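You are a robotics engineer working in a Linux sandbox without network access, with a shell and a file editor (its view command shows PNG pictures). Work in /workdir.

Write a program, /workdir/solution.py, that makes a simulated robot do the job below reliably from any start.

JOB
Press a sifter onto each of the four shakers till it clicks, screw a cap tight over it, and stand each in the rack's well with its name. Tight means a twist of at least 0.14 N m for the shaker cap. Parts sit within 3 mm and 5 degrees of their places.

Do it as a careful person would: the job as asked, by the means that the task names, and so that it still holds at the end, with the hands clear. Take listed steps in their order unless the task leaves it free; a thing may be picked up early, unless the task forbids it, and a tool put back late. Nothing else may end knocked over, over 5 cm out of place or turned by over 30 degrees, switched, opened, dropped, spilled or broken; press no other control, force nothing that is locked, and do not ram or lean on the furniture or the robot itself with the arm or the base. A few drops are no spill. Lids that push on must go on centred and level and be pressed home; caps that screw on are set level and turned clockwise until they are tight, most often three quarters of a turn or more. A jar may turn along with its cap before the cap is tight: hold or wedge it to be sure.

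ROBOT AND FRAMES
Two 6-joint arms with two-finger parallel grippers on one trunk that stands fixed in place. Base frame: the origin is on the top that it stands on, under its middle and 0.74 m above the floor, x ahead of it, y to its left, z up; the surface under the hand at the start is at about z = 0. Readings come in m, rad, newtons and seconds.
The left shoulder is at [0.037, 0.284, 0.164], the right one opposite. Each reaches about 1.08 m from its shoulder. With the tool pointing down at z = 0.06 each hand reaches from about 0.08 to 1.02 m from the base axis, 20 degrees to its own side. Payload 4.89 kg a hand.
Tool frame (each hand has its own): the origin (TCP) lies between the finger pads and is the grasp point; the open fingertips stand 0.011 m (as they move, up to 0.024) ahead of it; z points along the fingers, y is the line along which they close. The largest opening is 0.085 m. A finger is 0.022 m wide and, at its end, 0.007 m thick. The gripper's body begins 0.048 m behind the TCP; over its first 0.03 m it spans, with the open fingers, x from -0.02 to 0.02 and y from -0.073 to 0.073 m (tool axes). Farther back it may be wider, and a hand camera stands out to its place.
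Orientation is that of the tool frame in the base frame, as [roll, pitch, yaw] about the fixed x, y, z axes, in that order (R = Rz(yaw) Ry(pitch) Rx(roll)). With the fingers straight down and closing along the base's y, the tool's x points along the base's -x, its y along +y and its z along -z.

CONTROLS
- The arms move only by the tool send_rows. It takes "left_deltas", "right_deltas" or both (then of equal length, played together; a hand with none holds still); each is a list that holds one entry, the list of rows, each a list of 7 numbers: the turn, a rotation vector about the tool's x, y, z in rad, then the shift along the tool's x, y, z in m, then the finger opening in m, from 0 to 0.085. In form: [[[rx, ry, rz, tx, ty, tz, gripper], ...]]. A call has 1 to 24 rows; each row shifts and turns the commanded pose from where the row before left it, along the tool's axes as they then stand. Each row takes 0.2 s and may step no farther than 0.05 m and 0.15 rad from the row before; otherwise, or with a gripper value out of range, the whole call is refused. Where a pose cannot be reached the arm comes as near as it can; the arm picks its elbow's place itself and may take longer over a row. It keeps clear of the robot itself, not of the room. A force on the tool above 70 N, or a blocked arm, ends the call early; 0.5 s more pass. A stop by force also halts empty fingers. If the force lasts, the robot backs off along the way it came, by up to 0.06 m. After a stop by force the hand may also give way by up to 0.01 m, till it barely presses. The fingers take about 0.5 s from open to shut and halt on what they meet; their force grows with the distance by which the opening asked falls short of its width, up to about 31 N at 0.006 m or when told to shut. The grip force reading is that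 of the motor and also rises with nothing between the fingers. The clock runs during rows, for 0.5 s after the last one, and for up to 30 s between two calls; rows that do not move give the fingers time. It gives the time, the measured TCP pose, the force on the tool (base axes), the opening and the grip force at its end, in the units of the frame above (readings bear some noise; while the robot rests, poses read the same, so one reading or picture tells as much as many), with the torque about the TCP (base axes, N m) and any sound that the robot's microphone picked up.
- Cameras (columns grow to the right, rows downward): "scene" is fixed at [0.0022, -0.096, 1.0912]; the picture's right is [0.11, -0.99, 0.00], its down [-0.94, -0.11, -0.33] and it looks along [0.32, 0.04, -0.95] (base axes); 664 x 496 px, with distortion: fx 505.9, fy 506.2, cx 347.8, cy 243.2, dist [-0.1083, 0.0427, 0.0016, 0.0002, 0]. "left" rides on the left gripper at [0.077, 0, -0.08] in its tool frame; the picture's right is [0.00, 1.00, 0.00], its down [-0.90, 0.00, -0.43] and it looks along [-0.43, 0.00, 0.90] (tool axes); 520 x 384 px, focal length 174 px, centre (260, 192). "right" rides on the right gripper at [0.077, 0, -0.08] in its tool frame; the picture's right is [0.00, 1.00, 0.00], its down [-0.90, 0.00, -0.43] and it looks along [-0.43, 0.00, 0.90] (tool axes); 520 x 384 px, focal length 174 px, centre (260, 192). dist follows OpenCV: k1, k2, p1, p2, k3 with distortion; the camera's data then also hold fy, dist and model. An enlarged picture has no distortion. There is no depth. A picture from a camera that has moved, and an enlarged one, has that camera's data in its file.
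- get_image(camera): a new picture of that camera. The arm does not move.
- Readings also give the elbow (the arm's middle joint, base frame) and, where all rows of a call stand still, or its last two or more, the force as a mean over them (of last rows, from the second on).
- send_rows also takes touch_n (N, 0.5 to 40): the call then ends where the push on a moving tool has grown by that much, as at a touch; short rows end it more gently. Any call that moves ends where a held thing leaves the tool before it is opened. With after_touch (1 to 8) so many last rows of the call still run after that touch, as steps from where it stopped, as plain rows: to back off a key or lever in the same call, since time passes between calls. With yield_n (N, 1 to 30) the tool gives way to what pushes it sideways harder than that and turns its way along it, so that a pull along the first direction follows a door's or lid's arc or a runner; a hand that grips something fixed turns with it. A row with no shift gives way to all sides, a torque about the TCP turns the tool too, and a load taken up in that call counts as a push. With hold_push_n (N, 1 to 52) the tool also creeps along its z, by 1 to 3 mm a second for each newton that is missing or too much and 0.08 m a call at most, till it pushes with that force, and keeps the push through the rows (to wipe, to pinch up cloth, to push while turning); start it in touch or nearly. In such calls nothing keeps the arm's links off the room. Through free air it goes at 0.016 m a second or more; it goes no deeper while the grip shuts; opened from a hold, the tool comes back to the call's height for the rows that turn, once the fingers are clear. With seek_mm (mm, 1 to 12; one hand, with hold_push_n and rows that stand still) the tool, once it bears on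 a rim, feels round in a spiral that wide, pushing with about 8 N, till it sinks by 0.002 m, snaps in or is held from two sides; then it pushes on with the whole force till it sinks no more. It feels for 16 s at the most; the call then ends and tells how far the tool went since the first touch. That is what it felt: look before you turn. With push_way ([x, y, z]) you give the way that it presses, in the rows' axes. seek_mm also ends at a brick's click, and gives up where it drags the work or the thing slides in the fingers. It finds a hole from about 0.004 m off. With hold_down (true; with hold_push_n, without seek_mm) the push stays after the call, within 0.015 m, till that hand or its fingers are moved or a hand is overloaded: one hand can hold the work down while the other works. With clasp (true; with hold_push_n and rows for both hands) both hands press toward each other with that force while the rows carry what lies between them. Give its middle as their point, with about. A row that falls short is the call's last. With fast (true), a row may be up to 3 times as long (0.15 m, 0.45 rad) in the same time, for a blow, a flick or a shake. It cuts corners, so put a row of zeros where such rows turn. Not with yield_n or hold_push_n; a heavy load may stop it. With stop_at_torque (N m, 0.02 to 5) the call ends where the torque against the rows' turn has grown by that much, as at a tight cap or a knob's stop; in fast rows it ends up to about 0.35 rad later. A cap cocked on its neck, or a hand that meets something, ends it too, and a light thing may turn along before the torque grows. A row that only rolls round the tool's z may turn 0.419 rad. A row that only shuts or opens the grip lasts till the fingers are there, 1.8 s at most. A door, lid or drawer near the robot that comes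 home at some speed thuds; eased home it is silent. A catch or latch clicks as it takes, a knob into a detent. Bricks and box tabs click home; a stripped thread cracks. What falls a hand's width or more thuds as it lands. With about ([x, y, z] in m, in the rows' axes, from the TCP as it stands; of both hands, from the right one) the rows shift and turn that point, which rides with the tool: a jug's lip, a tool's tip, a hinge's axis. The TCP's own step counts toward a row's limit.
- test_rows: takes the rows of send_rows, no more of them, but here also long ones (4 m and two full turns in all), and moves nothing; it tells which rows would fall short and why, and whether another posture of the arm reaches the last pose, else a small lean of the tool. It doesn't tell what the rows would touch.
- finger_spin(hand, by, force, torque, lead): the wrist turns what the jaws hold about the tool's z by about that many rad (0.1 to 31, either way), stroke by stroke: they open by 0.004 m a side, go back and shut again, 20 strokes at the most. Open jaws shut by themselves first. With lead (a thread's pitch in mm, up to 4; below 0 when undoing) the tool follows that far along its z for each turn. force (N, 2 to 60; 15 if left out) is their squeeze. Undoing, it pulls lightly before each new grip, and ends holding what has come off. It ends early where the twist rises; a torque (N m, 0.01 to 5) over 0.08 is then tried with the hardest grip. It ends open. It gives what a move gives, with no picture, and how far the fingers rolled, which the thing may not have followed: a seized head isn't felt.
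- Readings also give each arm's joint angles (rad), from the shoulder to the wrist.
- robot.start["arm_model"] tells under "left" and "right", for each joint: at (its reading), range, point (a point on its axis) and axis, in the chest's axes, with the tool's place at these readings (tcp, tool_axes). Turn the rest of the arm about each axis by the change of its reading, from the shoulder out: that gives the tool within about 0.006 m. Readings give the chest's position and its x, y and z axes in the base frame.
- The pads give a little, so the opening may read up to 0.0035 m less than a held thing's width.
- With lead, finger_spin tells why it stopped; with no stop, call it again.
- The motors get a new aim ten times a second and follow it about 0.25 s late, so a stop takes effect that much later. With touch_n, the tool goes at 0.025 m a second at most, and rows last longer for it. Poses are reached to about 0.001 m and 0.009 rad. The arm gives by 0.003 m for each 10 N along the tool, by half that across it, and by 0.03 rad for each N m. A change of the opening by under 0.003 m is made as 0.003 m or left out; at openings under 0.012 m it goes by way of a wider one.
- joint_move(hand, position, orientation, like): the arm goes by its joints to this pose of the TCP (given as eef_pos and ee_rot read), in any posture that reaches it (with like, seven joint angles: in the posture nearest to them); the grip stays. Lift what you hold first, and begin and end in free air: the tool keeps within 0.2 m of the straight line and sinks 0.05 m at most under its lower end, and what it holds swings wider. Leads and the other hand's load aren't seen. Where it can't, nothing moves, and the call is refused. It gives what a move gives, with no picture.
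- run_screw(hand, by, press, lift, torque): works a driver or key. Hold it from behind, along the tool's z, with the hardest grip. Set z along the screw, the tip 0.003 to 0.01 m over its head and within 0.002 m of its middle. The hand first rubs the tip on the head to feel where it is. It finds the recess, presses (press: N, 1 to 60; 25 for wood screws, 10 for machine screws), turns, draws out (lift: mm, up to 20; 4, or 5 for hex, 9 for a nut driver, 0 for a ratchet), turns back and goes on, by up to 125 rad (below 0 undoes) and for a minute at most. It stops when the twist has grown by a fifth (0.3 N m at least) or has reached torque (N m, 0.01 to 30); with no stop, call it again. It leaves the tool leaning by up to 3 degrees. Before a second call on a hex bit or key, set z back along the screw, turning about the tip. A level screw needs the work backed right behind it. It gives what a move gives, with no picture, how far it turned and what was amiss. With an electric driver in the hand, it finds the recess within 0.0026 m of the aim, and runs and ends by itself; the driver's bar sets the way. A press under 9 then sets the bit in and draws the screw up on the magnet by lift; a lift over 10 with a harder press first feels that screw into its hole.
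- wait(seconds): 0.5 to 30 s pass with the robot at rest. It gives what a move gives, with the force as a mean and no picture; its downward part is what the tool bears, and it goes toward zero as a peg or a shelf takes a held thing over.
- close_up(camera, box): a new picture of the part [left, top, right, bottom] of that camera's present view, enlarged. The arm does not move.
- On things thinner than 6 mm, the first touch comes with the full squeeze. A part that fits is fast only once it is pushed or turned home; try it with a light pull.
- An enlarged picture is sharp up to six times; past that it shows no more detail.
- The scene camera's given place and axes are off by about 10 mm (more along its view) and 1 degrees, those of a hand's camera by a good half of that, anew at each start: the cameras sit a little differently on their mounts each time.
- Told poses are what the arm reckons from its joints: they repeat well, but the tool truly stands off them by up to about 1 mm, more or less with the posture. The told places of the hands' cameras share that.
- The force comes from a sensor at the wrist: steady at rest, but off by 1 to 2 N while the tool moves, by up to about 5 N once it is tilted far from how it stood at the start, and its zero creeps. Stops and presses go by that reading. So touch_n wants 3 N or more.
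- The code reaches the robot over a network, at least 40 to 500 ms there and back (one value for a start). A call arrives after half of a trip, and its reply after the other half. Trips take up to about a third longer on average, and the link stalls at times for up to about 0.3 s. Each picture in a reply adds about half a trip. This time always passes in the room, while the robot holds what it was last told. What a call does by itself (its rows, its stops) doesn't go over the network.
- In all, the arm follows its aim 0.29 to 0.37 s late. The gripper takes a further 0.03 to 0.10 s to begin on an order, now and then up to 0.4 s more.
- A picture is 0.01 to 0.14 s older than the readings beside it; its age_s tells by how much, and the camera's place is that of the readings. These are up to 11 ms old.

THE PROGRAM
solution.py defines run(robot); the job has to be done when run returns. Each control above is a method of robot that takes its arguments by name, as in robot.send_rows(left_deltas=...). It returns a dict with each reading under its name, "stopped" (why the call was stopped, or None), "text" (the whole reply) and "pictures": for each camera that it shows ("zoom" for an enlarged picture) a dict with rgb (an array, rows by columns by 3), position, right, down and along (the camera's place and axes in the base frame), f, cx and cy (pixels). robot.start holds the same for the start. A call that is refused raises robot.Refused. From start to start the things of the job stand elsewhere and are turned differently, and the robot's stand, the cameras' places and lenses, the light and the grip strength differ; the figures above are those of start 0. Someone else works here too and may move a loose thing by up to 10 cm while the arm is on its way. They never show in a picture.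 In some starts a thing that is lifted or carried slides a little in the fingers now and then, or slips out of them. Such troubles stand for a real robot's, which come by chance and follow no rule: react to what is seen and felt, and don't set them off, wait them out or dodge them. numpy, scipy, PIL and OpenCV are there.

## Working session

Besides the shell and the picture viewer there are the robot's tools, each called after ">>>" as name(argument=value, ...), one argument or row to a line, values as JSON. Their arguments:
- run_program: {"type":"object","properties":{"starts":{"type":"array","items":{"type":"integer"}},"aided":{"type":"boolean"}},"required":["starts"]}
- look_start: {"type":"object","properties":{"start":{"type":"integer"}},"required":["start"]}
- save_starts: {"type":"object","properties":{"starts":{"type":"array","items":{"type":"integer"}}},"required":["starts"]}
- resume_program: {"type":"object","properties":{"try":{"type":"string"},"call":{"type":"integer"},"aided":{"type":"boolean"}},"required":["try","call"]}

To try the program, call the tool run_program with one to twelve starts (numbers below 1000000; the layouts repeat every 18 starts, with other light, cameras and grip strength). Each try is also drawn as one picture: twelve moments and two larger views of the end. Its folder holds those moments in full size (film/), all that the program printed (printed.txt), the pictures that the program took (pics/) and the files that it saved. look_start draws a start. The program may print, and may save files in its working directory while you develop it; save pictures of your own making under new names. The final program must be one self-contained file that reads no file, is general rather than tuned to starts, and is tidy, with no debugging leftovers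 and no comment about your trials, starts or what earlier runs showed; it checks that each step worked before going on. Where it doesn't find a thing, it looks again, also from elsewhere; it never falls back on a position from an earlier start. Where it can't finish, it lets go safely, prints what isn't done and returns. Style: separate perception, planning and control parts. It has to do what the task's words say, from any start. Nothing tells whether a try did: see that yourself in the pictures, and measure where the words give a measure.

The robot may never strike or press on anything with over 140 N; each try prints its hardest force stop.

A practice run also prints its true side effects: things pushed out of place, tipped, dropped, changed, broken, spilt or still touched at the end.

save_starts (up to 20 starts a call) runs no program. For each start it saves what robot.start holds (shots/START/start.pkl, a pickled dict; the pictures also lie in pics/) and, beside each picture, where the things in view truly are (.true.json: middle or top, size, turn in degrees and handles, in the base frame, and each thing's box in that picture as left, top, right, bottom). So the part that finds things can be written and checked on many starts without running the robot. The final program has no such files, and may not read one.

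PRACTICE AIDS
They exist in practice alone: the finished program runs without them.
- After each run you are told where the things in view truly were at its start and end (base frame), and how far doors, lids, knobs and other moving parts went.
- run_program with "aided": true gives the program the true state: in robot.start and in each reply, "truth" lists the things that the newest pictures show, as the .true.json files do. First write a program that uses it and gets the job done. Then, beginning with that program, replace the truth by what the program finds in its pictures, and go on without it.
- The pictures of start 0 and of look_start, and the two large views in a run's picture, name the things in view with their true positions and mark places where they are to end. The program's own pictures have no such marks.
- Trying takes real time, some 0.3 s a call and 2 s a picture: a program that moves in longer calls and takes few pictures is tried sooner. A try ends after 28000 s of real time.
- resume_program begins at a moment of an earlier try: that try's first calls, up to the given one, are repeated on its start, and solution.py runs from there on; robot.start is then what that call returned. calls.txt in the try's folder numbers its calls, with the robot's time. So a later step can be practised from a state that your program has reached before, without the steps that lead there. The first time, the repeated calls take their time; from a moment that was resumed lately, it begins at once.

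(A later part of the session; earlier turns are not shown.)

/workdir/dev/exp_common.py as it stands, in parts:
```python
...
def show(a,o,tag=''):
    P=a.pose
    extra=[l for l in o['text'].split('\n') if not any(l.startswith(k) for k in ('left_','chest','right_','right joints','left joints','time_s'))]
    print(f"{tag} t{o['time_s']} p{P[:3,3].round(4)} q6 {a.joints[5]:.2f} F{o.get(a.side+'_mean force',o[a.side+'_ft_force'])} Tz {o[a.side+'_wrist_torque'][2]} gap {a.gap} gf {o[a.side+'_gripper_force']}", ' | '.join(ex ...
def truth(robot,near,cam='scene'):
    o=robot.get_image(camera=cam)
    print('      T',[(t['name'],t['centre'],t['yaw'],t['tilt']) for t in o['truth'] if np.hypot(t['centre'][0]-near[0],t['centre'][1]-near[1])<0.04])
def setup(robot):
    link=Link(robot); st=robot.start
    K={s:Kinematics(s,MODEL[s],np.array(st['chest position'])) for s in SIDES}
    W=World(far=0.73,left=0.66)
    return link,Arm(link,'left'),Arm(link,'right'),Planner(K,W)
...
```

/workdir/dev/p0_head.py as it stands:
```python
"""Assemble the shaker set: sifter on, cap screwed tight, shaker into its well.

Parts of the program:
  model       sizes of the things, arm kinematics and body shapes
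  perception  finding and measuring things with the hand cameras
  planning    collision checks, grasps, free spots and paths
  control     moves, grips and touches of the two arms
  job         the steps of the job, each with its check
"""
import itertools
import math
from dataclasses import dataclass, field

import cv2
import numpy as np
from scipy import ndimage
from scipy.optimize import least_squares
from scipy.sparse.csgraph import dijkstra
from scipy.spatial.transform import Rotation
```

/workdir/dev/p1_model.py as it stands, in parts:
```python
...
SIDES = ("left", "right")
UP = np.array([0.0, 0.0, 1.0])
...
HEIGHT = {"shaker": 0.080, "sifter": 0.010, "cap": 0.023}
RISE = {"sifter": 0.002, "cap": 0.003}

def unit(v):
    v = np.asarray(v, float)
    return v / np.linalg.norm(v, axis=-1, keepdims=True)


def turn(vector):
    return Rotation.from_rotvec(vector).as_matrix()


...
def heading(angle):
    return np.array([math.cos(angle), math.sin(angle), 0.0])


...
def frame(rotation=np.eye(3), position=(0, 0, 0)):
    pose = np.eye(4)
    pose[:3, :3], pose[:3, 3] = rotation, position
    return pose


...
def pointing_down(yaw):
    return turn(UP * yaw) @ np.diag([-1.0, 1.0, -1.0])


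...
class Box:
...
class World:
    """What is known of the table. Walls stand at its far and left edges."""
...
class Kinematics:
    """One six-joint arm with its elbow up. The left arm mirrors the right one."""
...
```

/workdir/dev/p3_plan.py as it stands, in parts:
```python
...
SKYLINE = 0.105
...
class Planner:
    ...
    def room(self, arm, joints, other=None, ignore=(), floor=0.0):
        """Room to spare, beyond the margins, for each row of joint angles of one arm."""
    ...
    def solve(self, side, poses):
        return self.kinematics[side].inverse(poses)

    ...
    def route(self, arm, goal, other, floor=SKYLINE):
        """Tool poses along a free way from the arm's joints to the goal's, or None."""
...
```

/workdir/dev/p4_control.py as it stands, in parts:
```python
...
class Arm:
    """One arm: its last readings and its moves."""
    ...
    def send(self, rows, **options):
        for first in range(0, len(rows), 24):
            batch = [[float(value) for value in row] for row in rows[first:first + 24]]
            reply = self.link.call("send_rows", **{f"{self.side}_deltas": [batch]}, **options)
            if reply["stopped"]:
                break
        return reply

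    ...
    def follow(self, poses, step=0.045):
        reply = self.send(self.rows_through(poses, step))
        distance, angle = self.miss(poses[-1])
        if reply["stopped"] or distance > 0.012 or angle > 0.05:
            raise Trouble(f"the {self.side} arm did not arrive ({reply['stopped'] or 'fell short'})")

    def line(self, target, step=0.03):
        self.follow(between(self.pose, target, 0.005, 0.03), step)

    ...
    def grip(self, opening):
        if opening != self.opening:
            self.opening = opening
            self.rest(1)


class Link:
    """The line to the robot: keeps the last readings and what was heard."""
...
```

```bash
cd /workdir && grep -n test_rows runs/008_start8/calls.txt; wc -l runs/008_start8/calls.txt
cat dev/p0_head.py dev/p1_model.py dev/p3_plan.py dev/p4_control.py dev/exp_common.py > solution.py; cat >> solution.py <<'EOF'
def run(robot):
    link,L,R,P=setup(robot)
    H=(0.3,0)
    R.opening=0; L.opening=0; R.grip(0.058)
    o=R.send([[0,0,-0.4,0,0,0,0.058]]*13); show(R,o,'back'); R.grip(0); truth(robot,H,'right')
    robot.close_up(camera='scene',box=[260,230,400,335])
    for i in range(40):
        o=R.send([[0,0,0.12,0,0,0.00006,0]]+[[0,0,0,0,0,0,0]]*2); show(R,o,'turn')
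        if i%2: truth(robot,H,'right')
        if i>3 and 'heard' in o['text']: break
EOF
```

```text
96:96 109.4 s test_rows
97:97 109.5 s test_rows
129 runs/008_start8/calls.txt
```

>>> resume_program(
  try="008_start8",
  call=95,
  aided=true,
)

```text
start 8: the program ran to its end; ended at 173 s after 65 calls; force stops 0; side effects: shaker salt is still touched; shaker salt cap is still touched; picture: runs/009_start8/film.png
truly, at the start (base frame, m): shaker rack middle [0.374, 0.048, 0.014], turned -84.0 degrees; salt shaker middle [0.398, -0.313, 0.05], turned -15.0 degrees; pepper shaker middle [0.434, 0.331, 0.05], turned 16.0 degrees; garlic shaker middle [0.163, -0.19, 0.05], turned -150.0 degrees; cayenne shaker middle [0.183, 0.258, 0.05], turned 77.0 degrees; sifter middle [0.269, -0.416, 0.015], turned 20.0 degrees; shaker cap middle [0.379, -0.208, 0.022], turned 4.0 degrees; sifter middle [0.225, 0.099, 0.005], turned 66.0 degrees; shaker cap middle [0.22, 0.473, 0.022], turned -19.0 degrees; sifter middle [0.333, -0.396, 0.015], turned -158.0 degrees; shaker cap middle [0.262, 0.004, 0.012], turned 19.0 degrees; sifter middle [0.511, 0.423, 0.012], turned -157.0 degrees; shaker cap middle [0.385, 0.461, 0.022], turned -46.0 degrees; leaflet middle [0.614, 0.021, 0.133], turned -89.0 degrees; green board middle [0.342, 0.358, 0.005], turned -98.0 degrees; green board middle [0.339, -0.27, 0.005], turned -75.0 degrees
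truly, at the end (base frame, m): shaker rack middle [0.374, 0.048, 0.014], turned -84.0 degrees; salt shaker middle [0.3, 0.0, 0.193], turned -41.0 degrees; pepper shaker middle [0.434, 0.331, 0.05], turned 16.0 degrees; garlic shaker middle [0.163, -0.19, 0.05], turned -150.0 degrees; cayenne shaker middle [0.183, 0.258, 0.05], turned 77.0 degrees; sifter middle [0.269, -0.416, 0.015], turned 20.0 degrees; shaker cap middle [0.3, 0.0, 0.227], turned 128.0 degrees; sifter middle [0.225, 0.099, 0.005], turned 66.0 degrees; shaker cap middle [0.22, 0.473, 0.022], turned -19.0 degrees; shaker cap middle [0.262, 0.004, 0.012], turned 19.0 degrees; sifter middle [0.511, 0.423, 0.012], turned -157.0 degrees; shaker cap middle [0.385, 0.461, 0.022], turned -46.0 degrees; leaflet middle [0.614, 0.021, 0.133], turned -89.0 degrees; green board middle [0.339, -0.27, 0.005], turned -75.0 degrees; green board middle [0.342, 0.358, 0.005], turned -98.0 degrees
aker cap', [0.3, 0.0, 0.227], 152.0, 0), ('shaker cap', [0.262, 0.004, 0.012], 19.0, 0)]
turn t154.1 p[3.006e-01 1.000e-04 2.423e-01] q6 0.89 F[2.98, -1.49, 3.95] Tz 0.24 gap 0.0445 gf 33.2 
turn t155.5 p[3.007e-01 3.000e-04 2.422e-01] q6 1.00 F[3.37, -1.29, 3.6] Tz 0.28 gap 0.0445 gf 33.6 
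      T [('salt shaker', [0.3, 0.0, 0.193], -30.0, 0), ('shaker cap', [0.3, 0.0, 0.227], 139.0, 0), ('shaker cap', [0.262, 0.004, 0.012], 19.0, 0)]
turn t157.0 p[0.3002 0.0005 0.2419] q6 1.12 F[-0.74, 0.76, 3.88] Tz 0.19 gap 0.0445 gf 33.7 
turn t158.3 p[3.000e-01 2.000e-04 2.421e-01] q6 1.24 F[0.44, 0.59, 2.6] Tz 0.18 gap 0.044 gf 33.3 
      T [('salt shaker', [0.301, 0.0, 0.194], -30.0, 0), ('shaker cap', [0.301, 0.0, 0.228], 139.0, 0), ('shaker cap', [0.262, 0.004, 0.012], 19.0, 0)]
turn t159.8 p[2.999e-01 1.000e-04 2.419e-01] q6 1.35 F[1.14, 1.73, 2.51] Tz 0.61 gap 0.044 gf 33.1 
turn t161.2 p[0.2997 0.     0.2417] q6 1.47 F[0.48, 0.25, 1.69] Tz 0.83 gap 0.044 gf 33.3 
      T [('salt shaker', [0.3, 0.0, 0.193], -39.0, 0), ('shaker cap', [0.3, 0.0, 0.227], 130.0, 0), ('shaker cap', [0.262, 0.004, 0.012], 19.0, 0)]
turn t162.7 p[ 3.001e-01 -1.000e-04  2.416e-01] q6 1.59 F[-0.6, 0.7, 1.92] Tz 0.55 gap 0.0445 gf 33.5 
turn t164.0 p[0.3003 0.     0.2414] q6 1.72 F[0.1, 0.84, 1.86] Tz 0.39 gap 0.0445 gf 34.2 
      T [('salt shaker', [0.3, 0.0, 0.194], -39.0, 0), ('shaker cap', [0.3, 0.0, 0.227], 130.0, 0), ('shaker cap', [0.262, 0.004, 0.012], 19.0, 0)]
turn t165.5 p[3.003e-01 3.000e-04 2.414e-01] q6 1.83 F[0.24, 0.68, 2.25] Tz 0.22 gap 0.044 gf 33.0 
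turn t166.8 p[0.3003 0.0004 0.2413] q6 1.96 F[0.93, 0.64, 2.12] Tz 0.45 gap 0.0445 gf 34.2 
      T [('salt shaker', [0.3, 0.0, 0.194], -40.0, 0), ('shaker cap', [0.3, 0.0, 0.227], 129.0, 0), ('shaker cap', [0.262, 0.004, 0.012], 19.0, 0)]
turn t168.3 p[ 3.001e-01 -1.000e-04  2.410e-01] q6 2.08 F[1.04, 1.84, 1.91] Tz 0.46 gap 0.0445 gf 33.6 
turn t169.6 p[3.004e-01 1.000e-04 2.411e-01] q6 2.20 F[0.96, 1.09, 1.51] Tz 0.25 gap 0.044 gf 33.0 
      T [('salt shaker', [0.3, 0.0, 0.193], -40.0, 0), ('shaker cap', [0.3, 0.0, 0.227], 129.0, 0), ('shaker cap', [0.262, 0.004, 0.012], 19.0, 0)]
turn t171.1 p[0.3003 0.0005 0.2409] q6 2.31 F[0.93, 2.47, 1.64] Tz 0.84 gap 0.044 gf 33.0 
turn t172.4 p[ 3.004e-01 -3.000e-04  2.410e-01] q6 2.44 F[1.17, 1.13, 1.29] Tz 0.51 gap 0.0445 gf 34.1 
      T [('salt shaker', [0.3, 0.0, 0.193], -41.0, 0), ('shaker cap', [0.3, 0.0, 0.227], 128.0, 0), ('shaker cap', [0.262, 0.004, 0.012], 19.0, 0)]
```

```bash
cd /workdir; cat $(ls -d runs/*/ | tail -1)printed.txt | sed "s/, ('sifter.*//; s/gap.*gf//" | cut -c1-200 | head -50
```

```text
back t113.8 p[ 3.000e-01 -1.000e-04  2.446e-01] q6 -2.36 F[0.2, -0.1, 0.3] Tz -0.01  0.1 
      T [('salt shaker', [0.301, 0.0, 0.194], -29.0, 0), ('shaker cap', [0.301, 0.0, 0.229], -29.0, 0), ('shaker cap', [0.262, 0.004, 0.012], 19.0, 0)]
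turn t117.2 p[ 3.002e-01 -1.000e-04  2.445e-01] q6 -2.23 F[0.37, 0.49, 0.83] Tz 0.02  33.7 
turn t118.5 p[ 3.002e-01 -1.000e-04  2.444e-01] q6 -2.12 F[0.28, 0.66, 0.96] Tz 0.02  33.8 
      T [('salt shaker', [0.301, 0.0, 0.194], -29.0, 0), ('shaker cap', [0.301, 0.0, 0.229], -43.0, 0), ('shaker cap', [0.262, 0.004, 0.012], 19.0, 0)]
turn t120.0 p[0.3002 0.     0.2443] q6 -1.99 F[0.08, 0.73, 0.58] Tz 0.03  33.3 
turn t121.4 p[3.000e-01 2.000e-04 2.441e-01] q6 -1.88 F[0.19, 0.69, 0.67] Tz 0.01  33.5 
      T [('salt shaker', [0.301, 0.0, 0.194], -29.0, 0), ('shaker cap', [0.301, 0.0, 0.229], -57.0, 0), ('shaker cap', [0.262, 0.004, 0.012], 19.0, 0)]
turn t122.9 p[0.3    0.0003 0.244 ] q6 -1.75 F[0.24, 0.73, 0.8] Tz 0.02  33.7 
turn t124.2 p[3.002e-01 3.000e-04 2.440e-01] q6 -1.63 F[-0.03, 0.65, 0.85] Tz 0.01  33.9 
      T [('salt shaker', [0.301, 0.0, 0.194], -29.0, 0), ('shaker cap', [0.301, 0.0, 0.229], -71.0, 0), ('shaker cap', [0.262, 0.004, 0.012], 19.0, 0)]
turn t125.7 p[0.3002 0.0004 0.2439] q6 -1.51 F[0.0, 0.87, 1.06] Tz 0.02  33.9 
turn t127.0 p[3.003e-01 3.000e-04 2.439e-01] q6 -1.39 F[0.49, 1.2, 0.77] Tz 0.02  33.6 
      T [('salt shaker', [0.301, 0.0, 0.194], -29.0, 0), ('shaker cap', [0.301, 0.0, 0.229], -84.0, 0), ('shaker cap', [0.262, 0.004, 0.012], 19.0, 0)]
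turn t128.5 p[3.002e-01 1.000e-04 2.438e-01] q6 -1.27 F[0.37, 1.84, 0.85] Tz 0.02  33.4 
turn t129.8 p[3.003e-01 1.000e-04 2.437e-01] q6 -1.15 F[0.52, 2.1, 2.17] Tz -0.02  34.3 
      T [('salt shaker', [0.301, -0.001, 0.194], -29.0, 0), ('shaker cap', [0.301, 0.0, 0.229], -98.0, 0), ('shaker cap', [0.262, 0.004, 0.012], 19.0, 0)]
turn t131.3 p[0.3004 0.0004 0.2436] q6 -1.03 F[0.57, 1.47, 1.06] Tz 0.02  33.5 
turn t132.6 p[3.004e-01 2.000e-04 2.436e-01] q6 -0.91 F[0.92, 2.17, 1.44] Tz 0.01  33.0 
      T [('salt shaker', [0.301, 0.0, 0.194], -29.0, 0), ('shaker cap', [0.301, -0.001, 0.229], -112.0, 0), ('shaker cap', [0.262, 0.004, 0.012], 19.0, 0)]
turn t134.1 p[0.3007 0.0004 0.2433] q6 -0.79 F[0.87, 1.39, 2.35] Tz 0.01  33.5 
turn t135.4 p[3.007e-01 3.000e-04 2.435e-01] q6 -0.67 F[1.02, 2.13, 1.77] Tz 0.03  33.3 
      T [('salt shaker', [0.301, 0.0, 0.194], -29.0, 0), ('shaker cap', [0.301, 0.0, 0.228], -126.0, 0), ('shaker cap', [0.262, 0.004, 0.012], 19.0, 0)]
turn t137.1 p[0.3002 0.0004 0.2434] q6 -0.55 F[2.51, 1.5, 1.36] Tz 0.01  33.8 
turn t138.4 p[ 3.005e-01 -1.000e-04  2.431e-01] q6 -0.43 F[2.35, 2.37, 2.19] Tz 0.04  33.3 
      T [('salt shaker', [0.3, -0.001, 0.194], -29.0, 0), ('shaker cap', [0.3, -0.001, 0.228], -139.0, 0), ('shaker cap', [0.262, 0.004, 0.012], 19.0, 0)]
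turn t139.9 p[ 3.006e-01 -1.000e-04  2.431e-01] q6 -0.31 F[2.68, 2.35, 2.68] Tz 0.03  33.7 
turn t141.2 p[3.007e-01 2.000e-04 2.430e-01] q6 -0.19 F[2.35, 1.35, 2.79] Tz 0.02  33.3 
      T [('salt shaker', [0.3, 0.0, 0.194], -29.0, 0), ('shaker cap', [0.3, 0.0, 0.228], -153.0, 0), ('shaker cap', [0.262, 0.004, 0.012], 19.0, 0)]
turn t142.7 p[3.003e-01 2.000e-04 2.432e-01] q6 -0.07 F[3.01, 1.62, 2.42] Tz 0.03  33.2 
turn t144.1 p[0.3006 0.0004 0.2428] q6 0.05 F[3.03, 0.39, 3.31] Tz 0.02  34.0 
      T [('salt shaker', [0.3, 0.0, 0.194], -29.0, 0), ('shaker cap', [0.3, 0.0, 0.228], -167.0, 0), ('shaker cap', [0.262, 0.004, 0.012], 19.0, 0)]
turn t145.7 p[3.005e-01 2.000e-04 2.427e-01] q6 0.17 F[3.14, 1.1, 2.7] Tz 0.01  33.2 
turn t147.0 p[3.010e-01 1.000e-04 2.426e-01] q6 0.29 F[2.28, 0.73, 3.65] Tz 0.03  33.2 
      T [('salt shaker', [0.3, 0.0, 0.193], -29.0, 0), ('shaker cap', [0.3, 0.0, 0.228], 179.0, 0), ('shaker cap', [0.262, 0.004, 0.012], 19.0, 0)]
turn t148.5 p[ 3.006e-01 -1.000e-04  2.428e-01] q6 0.41 F[3.05, 0.71, 3.19] Tz 0.0  33.8 
turn t149.8 p[3.006e-01 2.000e-04 2.426e-01] q6 0.53 F[3.67, -0.64, 3.35] Tz 0.06  33.3 
      T [('salt shaker', [0.3, 0.0, 0.194], -29.0, 0), ('shaker cap', [0.3, 0.0, 0.228], 166.0, 0), ('shaker cap', [0.262, 0.004, 0.012], 19.0, 0)]
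turn t151.3 p[3.006e-01 3.000e-04 2.425e-01] q6 0.65 F[3.37, -0.67, 3.45] Tz 0.11  33.2 
turn t152.6 p[ 0.301  -0.      0.2423] q6 0.76 F[2.23, -0.34, 3.91] Tz 0.18  33.7 
      T [('salt shaker', [0.3, 0.0, 0.193], -30.0, 0), ('shaker cap', [0.3, 0.0, 0.227], 152.0, 0), ('shaker cap', [0.262, 0.004, 0.012], 19.0, 0)]
turn t154.1 p[3.006e-01 1.000e-04 2.423e-01] q6 0.89 F[2.98, -1.49, 3.95] Tz 0.24  33.2 
turn t155.5 p[3.007e-01 3.000e-04 2.422e-01] q6 1.00 F[3.37, -1.29, 3.6] Tz 0.28  33.6 
      T [('salt shaker', [0.3, 0.0, 0.193], -30.0, 0), ('shaker cap', [0.3, 0.0, 0.227], 139.0, 0), ('shaker cap', [0.262, 0.004, 0.012], 19.0, 0)]
turn t157.0 p[0.3002 0.0005 0.2419] q6 1.12 F[-0.74, 0.76, 3.88] Tz 0.19  33.7 
turn t158.3 p[3.000e-01 2.000e-04 2.421e-01] q6 1.24 F[0.44, 0.59, 2.6] Tz 0.18  33.3 
      T [('salt shaker', [0.301, 0.0, 0.194], -30.0, 0), ('shaker cap', [0.301, 0.0, 0.228], 139.0, 0), ('shaker cap', [0.262, 0.004, 0.012], 19.0, 0)]
turn t159.8 p[2.999e-01 1.000e-04 2.419e-01] q6 1.35 F[1.14, 1.73, 2.51] Tz 0.61  33.1 
turn t161.2 p[0.2997 0.     0.2417] q6 1.47 F[0.48, 0.25, 1.69] Tz 0.83  33.3 
      T [('salt shaker', [0.3, 0.0, 0.193], -39.0, 0), ('shaker cap', [0.3, 0.0, 0.227], 130.0, 0), ('shaker cap', [0.262, 0.004, 0.012], 19.0, 0)]
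```

```bash
cd /workdir
sed -i 's/RISE = {"sifter": 0.002, "cap": 0.003}/RISE = {"sifter": 0.002, "cap": 0.0035}/' dev/p1_model.py
cat dev/p0_head.py dev/p1_model.py dev/p3_plan.py dev/p4_control.py > solution.py; cat >> solution.py <<'EOF'
import pickle
def leaflet_box(foot,yaw,half_width=0.21):
    lean=0.47
    R=turn(UP*yaw)@turn([0,lean,0])
    return Box(frame(R,np.asarray(foot)+R@[0.06,0,0.149]),np.array([0.06,half_width,0.149]))
def station(side,x,y,z,pitch):
    s=1 if side=='left' else -1
    return frame(turn([0,pitch,0])@pointing_down(0),(x,s*y,z))
def run(robot):
    link=Link(robot); st=robot.start
    K={s:Kinematics(s,st['arm_model'][s],np.array(st['chest position'])) for s in SIDES}
    W=World(); P=Planner(K,W); arms={s:Arm(link,s) for s in SIDES}
    W.leaflet=[leaflet_box((0.45,0,0),0,0.38),leaflet_box((0.53,0,0),0,0.38)]
    log=[]; things={}
    def note(o,side,tag):
        for t in o['truth']: things[(t['name'],tuple(t['centre']))]=t
        p=dict(next(iter(o['pictures'].values()))); p['rgb']=cv2.imencode('.png',p['rgb'])[1]
        log.append(dict(side=side,tag=tag,pic=p,pose=arms[side].pose,joints={s:arms[s].joints for s in SIDES}))
    def oth(a): return arms['left' if a.side=='right' else 'right']
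    def go(a,T):
        path=P.route(a.stance,P.solve(a.side,T)[0],oth(a).stance)
        if path is None: print('no route',a.side,T[:3,3]); return False
        a.follow(np.concatenate([path])); return True
    def zoom(a,X,half,tag):
        T=a.pose; c=T[:3,:3].T@(X-T[:3,3])-[0.077,0,-0.08]
        d=np.array([c[1],c@[-0.9026,0,-0.4305],c@[-0.4305,0,0.9026]]); u=173.7*d[:2]/d[2]+[260,192]
        h=max(32,173.7*half/d[2]); w=h*520/384
        x0=np.clip(u[0]-w,0,520-2*w); y0=np.clip(u[1]-h,0,384-2*h)
        note(robot.close_up(camera=a.side,box=[int(x0),int(y0),int(x0+2*w),int(y0+2*h)]),a.side,tag)
    for a in arms.values():
        T=a.pose; T[2,3]=max(T[2,3],0.35); a.line(T,0.045)
    for s in ('right','left'): go(arms[s],station(s,0.45,0.38,0.35,0))
    for s in SIDES:
        a=arms[s]
        for i,sp in enumerate([(0.45,0.38,0.35,0),(0.32,0.40,0.30,0.3),(0.27,0.14,0.30,0.3),(0.40,0.12,0.35,0)]):
            if not go(a,station(s,*sp)): continue
            note(robot.get_image(camera=s),s,('survey',i))
            for b in ([0,20,290,234],[230,20,520,234]): note(robot.close_up(camera=s,box=b),s,('tile',i))
        go(a,station(s,0.45,0.38,0.35,0))
    for (n,c),t in things.items():
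        if n=='leaflet':
            yaw=math.radians(t['yaw']+90); W.leaflet=[leaflet_box(np.array([c[0],c[1],0])-0.0965*heading(yaw),yaw)]; W.far=c[0]+0.12; W.left=c[1]+0.64
    for s in SIDES:
        a=arms[s]; sg=1 if s=='left' else -1
        for (n,c),t in sorted(things.items(),key=lambda e:e[0][1][1]):
            if n in('leaflet','green board') or (c[1]*sg<0 and n!='shaker rack') or (c[1]==0 and sg<0): continue
            X=np.array(c); top=X[2]+(0.04 if 'shaker' in n[-6:] and t['tilt']<45 else 0)
            for xt in (0.077,0.0):
                cands=[]
                for tilt in (0,0.3,0.6,0.85):
                    for az in ([0] if tilt==0 else np.arange(12)*math.pi/6):
                        for yaw in np.arange(12)*math.pi/6:
                            for dist in (0.07,0.13,0.17):
                                R=turn(heading(az)*tilt)@pointing_down(yaw)
                                cands.append(frame(R,np.array([X[0],X[1],top])-R@[xt,0,dist]))
                cands=np.array(cands); q=P.solve(s,cands); r=P.room(a.stance,q,oth(a).stance,floor=SKYLINE)
                cam=cands[:,:3,3]+cands[:,:3,:3]@np.array([0.077,0,-0.08]); v=cam-X; ang=np.arccos(unit(v)[:,2])
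                cost=np.where(r>0.004,(ang if xt else np.arccos(-cands[:,2,2].clip(-1,1)))+3*np.linalg.norm(v,axis=1)+0.03*np.abs(np.nan_to_num(q)-a.joints).sum(1),np.inf)
                if not np.isfinite(cost.min()): print('no look',n,c); continue
                try:
                    if go(a,cands[cost.argmin()]): zoom(a,np.array([X[0],X[1],(X[2]+top)/2]),0.11 if n=='shaker rack' else 0.055 if n[-6:]=='shaker' else 0.04,('part',n,c))
                except Trouble as e: print(e,n,c,link.last['text'][-300:])
        go(a,station(s,0.45,0.38,0.35,0))
    pickle.dump((log,list(things.values())),open('data.pkl','wb'))
    print(len(things),'things')
EOF
cp solution.py dev/collect.py
```

```text
(no output)
```

>>> run_program(
  starts=[1,6],
  aided=true,
)

```text
start 1: the program ran to its end; ended at 99 s after 96 calls; force stops 0; side effects: none; picture: runs/010_start1/film.png
truly, at the start (base frame, m): shaker rack middle [0.324, -0.051, 0.014], turned -86.0 degrees; salt shaker middle [0.195, -0.258, 0.05], turned -114.0 degrees; pepper shaker middle [0.189, 0.33, 0.022], turned -107.0 degrees; garlic shaker middle [0.201, -0.117, 0.04], turned -147.0 degrees; cayenne shaker middle [0.326, 0.475, 0.022], turned -19.0 degrees; shaker cap middle [0.401, -0.279, 0.022], turned 12.0 degrees; sifter middle [0.327, 0.159, 0.015], turned 29.0 degrees; shaker cap middle [0.454, -0.012, 0.012], turned 142.0 degrees; sifter middle [0.594, -0.34, 0.005], turned 72.0 degrees; shaker cap middle [0.313, -0.254, 0.022], turned 146.0 degrees; sifter middle [0.189, 0.141, 0.005], turned 53.0 degrees; shaker cap middle [0.202, 0.232, 0.017], turned -32.0 degrees; leaflet middle [0.611, -0.056, 0.133], turned -90.0 degrees; green board middle [0.388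, 0.27, 0.005], turned -108.0 degrees; green board middle [0.329, -0.356, 0.005], turned -82.0 degrees
truly, at the end (base frame, m): shaker rack middle [0.324, -0.051, 0.014], turned -86.0 degrees; salt shaker middle [0.195, -0.258, 0.05], turned -114.0 degrees; pepper shaker middle [0.189, 0.33, 0.022], turned -107.0 degrees; garlic shaker middle [0.201, -0.117, 0.04], turned -147.0 degrees; cayenne shaker middle [0.326, 0.475, 0.022], turned -19.0 degrees; sifter middle [0.199, -0.476, 0.015], turned -127.0 degrees; shaker cap middle [0.401, -0.279, 0.022], turned 12.0 degrees; sifter middle [0.327, 0.159, 0.015], turned 29.0 degrees; shaker cap middle [0.454, -0.012, 0.012], turned 142.0 degrees; sifter middle [0.594, -0.34, 0.005], turned 72.0 degrees; shaker cap middle [0.313, -0.254, 0.022], turned 146.0 degrees; sifter middle [0.189, 0.141, 0.005], turned 53.0 degrees; shaker cap middle [0.202, 0.232, 0.017], turned -32.0 degrees; green board middle [0.329, -0.356, 0.005], turned -82.0 degrees; green board middle [0.388, 0.27, 0.005], turned -108.0 degrees; leaflet middle [0.611, -0.056, 0.133], turned -90.0 degrees
16 things

start 6: the program ran to its end; ended at 125 s after 96 calls; force stops 0; side effects: none; picture: runs/010_start6/film.png
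truly, at the start (base frame, m): shaker rack middle [0.35, 0.04, 0.014], turned -90.0 degrees; salt shaker middle [0.366, -0.449, 0.022], turned -170.0 degrees; pepper shaker middle [0.561, 0.346, 0.022], turned -97.0 degrees; garlic shaker middle [0.2, -0.079, 0.04], turned 68.0 degrees; cayenne shaker middle [0.138, 0.286, 0.022], turned 85.0 degrees; sifter middle [0.24, -0.193, 0.015], turned -143.0 degrees; shaker cap middle [0.42, -0.232, 0.022], turned -176.0 degrees; sifter middle [0.478, 0.517, 0.005], turned -112.0 degrees; shaker cap middle [0.222, 0.473, 0.018], turned -137.0 degrees; sifter middle [0.286, -0.4, 0.015], turned 33.0 degrees; shaker cap middle [0.337, -0.179, 0.022], turned 100.0 degrees; sifter middle [0.243, 0.295, 0.015], turned -89.0 degrees; shaker cap middle [0.479, 0.452, 0.022], turned -96.0 degrees; leaflet middle [0.605, 0.04, 0.133], turned -90.0 degrees; green board middle [0.355, 0.342, 0.005], turned -97.0 degrees; green board middle [0.35, -0.262, 0.005], turned -79.0 degrees
truly, at the end (base frame, m): shaker rack middle [0.35, 0.04, 0.014], turned -90.0 degrees; salt shaker middle [0.366, -0.449, 0.022], turned -170.0 degrees; pepper shaker middle [0.561, 0.346, 0.022], turned -97.0 degrees; garlic shaker middle [0.2, -0.079, 0.04], turned 68.0 degrees; cayenne shaker middle [0.138, 0.286, 0.022], turned 85.0 degrees; sifter middle [0.24, -0.193, 0.015], turned -143.0 degrees; shaker cap middle [0.42, -0.232, 0.022], turned -176.0 degrees; sifter middle [0.478, 0.517, 0.005], turned -112.0 degrees; shaker cap middle [0.222, 0.473, 0.018], turned -137.0 degrees; sifter middle [0.286, -0.4, 0.015], turned 33.0 degrees; shaker cap middle [0.337, -0.179, 0.022], turned 100.0 degrees; sifter middle [0.243, 0.295, 0.015],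 turned -89.0 degrees; shaker cap middle [0.479, 0.452, 0.022], turned -96.0 degrees; green board middle [0.355, 0.342, 0.005], turned -97.0 degrees; green board middle [0.35, -0.262, 0.005], turned -79.0 degrees
16 things
```

```bash
cd /workdir; ls -la $(ls -d runs/*/ | tail -1)
```

```text
total 14968
drwxr-xr-x  4 agent agent     4096 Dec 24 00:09 .
drwxr-xr-x 12 agent agent     4096 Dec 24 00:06 ..
-rw-r--r--  1 agent agent     1876 Jan  1  1970 calls.txt
-rw-r--r--  1 agent agent 13916623 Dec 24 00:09 data.pkl
drwxr-xr-x  2 agent agent     4096 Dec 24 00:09 film
-rw-r--r--  1 agent agent  1353380 Jan  1  1970 film.png
drwxr-xr-x  2 agent agent     4096 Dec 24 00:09 pics
-rw-r--r--  1 agent agent       10 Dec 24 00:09 printed.txt
-rw-r--r--  1 agent agent    27447 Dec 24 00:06 solution.py
```

```bash
cd /workdir && cat > dev/data.py <<'EOF'
import pickle,glob,cv2,numpy as np
def load(d):
    log,things=pickle.load(open(d+'/data.pkl','rb'))
    for e in log: e['pic']['rgb']=cv2.imdecode(e['pic']['rgb'],1)
    return log,things
def sheet(ims,cols,w,out='view/a.png'):
    ims=[cv2.resize(a,(w,int(w*a.shape[0]/a.shape[1])),interpolation=cv2.INTER_AREA) for a in ims]
    h=max(a.shape[0] for a in ims); rows=(len(ims)+cols-1)//cols
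    m=np.zeros((rows*h,cols*w,3),np.uint8)
    for i,a in enumerate(ims): m[i//cols*h:i//cols*h+a.shape[0],i%cols*w:i%cols*w+w]=a
    cv2.imwrite(out,m[:,:,::-1])
EOF
python3 - <<'EOF'
import sys; sys.path.insert(0,'dev')
from data import *
log,th=load('runs/010_start6')
sheet([e['pic']['rgb'] for e in log if e['tag'][0]=='survey'],4,440)
log2,th=load('runs/010_start1')
sheet([e['pic']['rgb'] for e in log+log2 if e['tag'][0]=='part' and e['tag'][1].endswith(' shaker')],4,400,'view/b.png')
EOF
```

```text
(no output)
```

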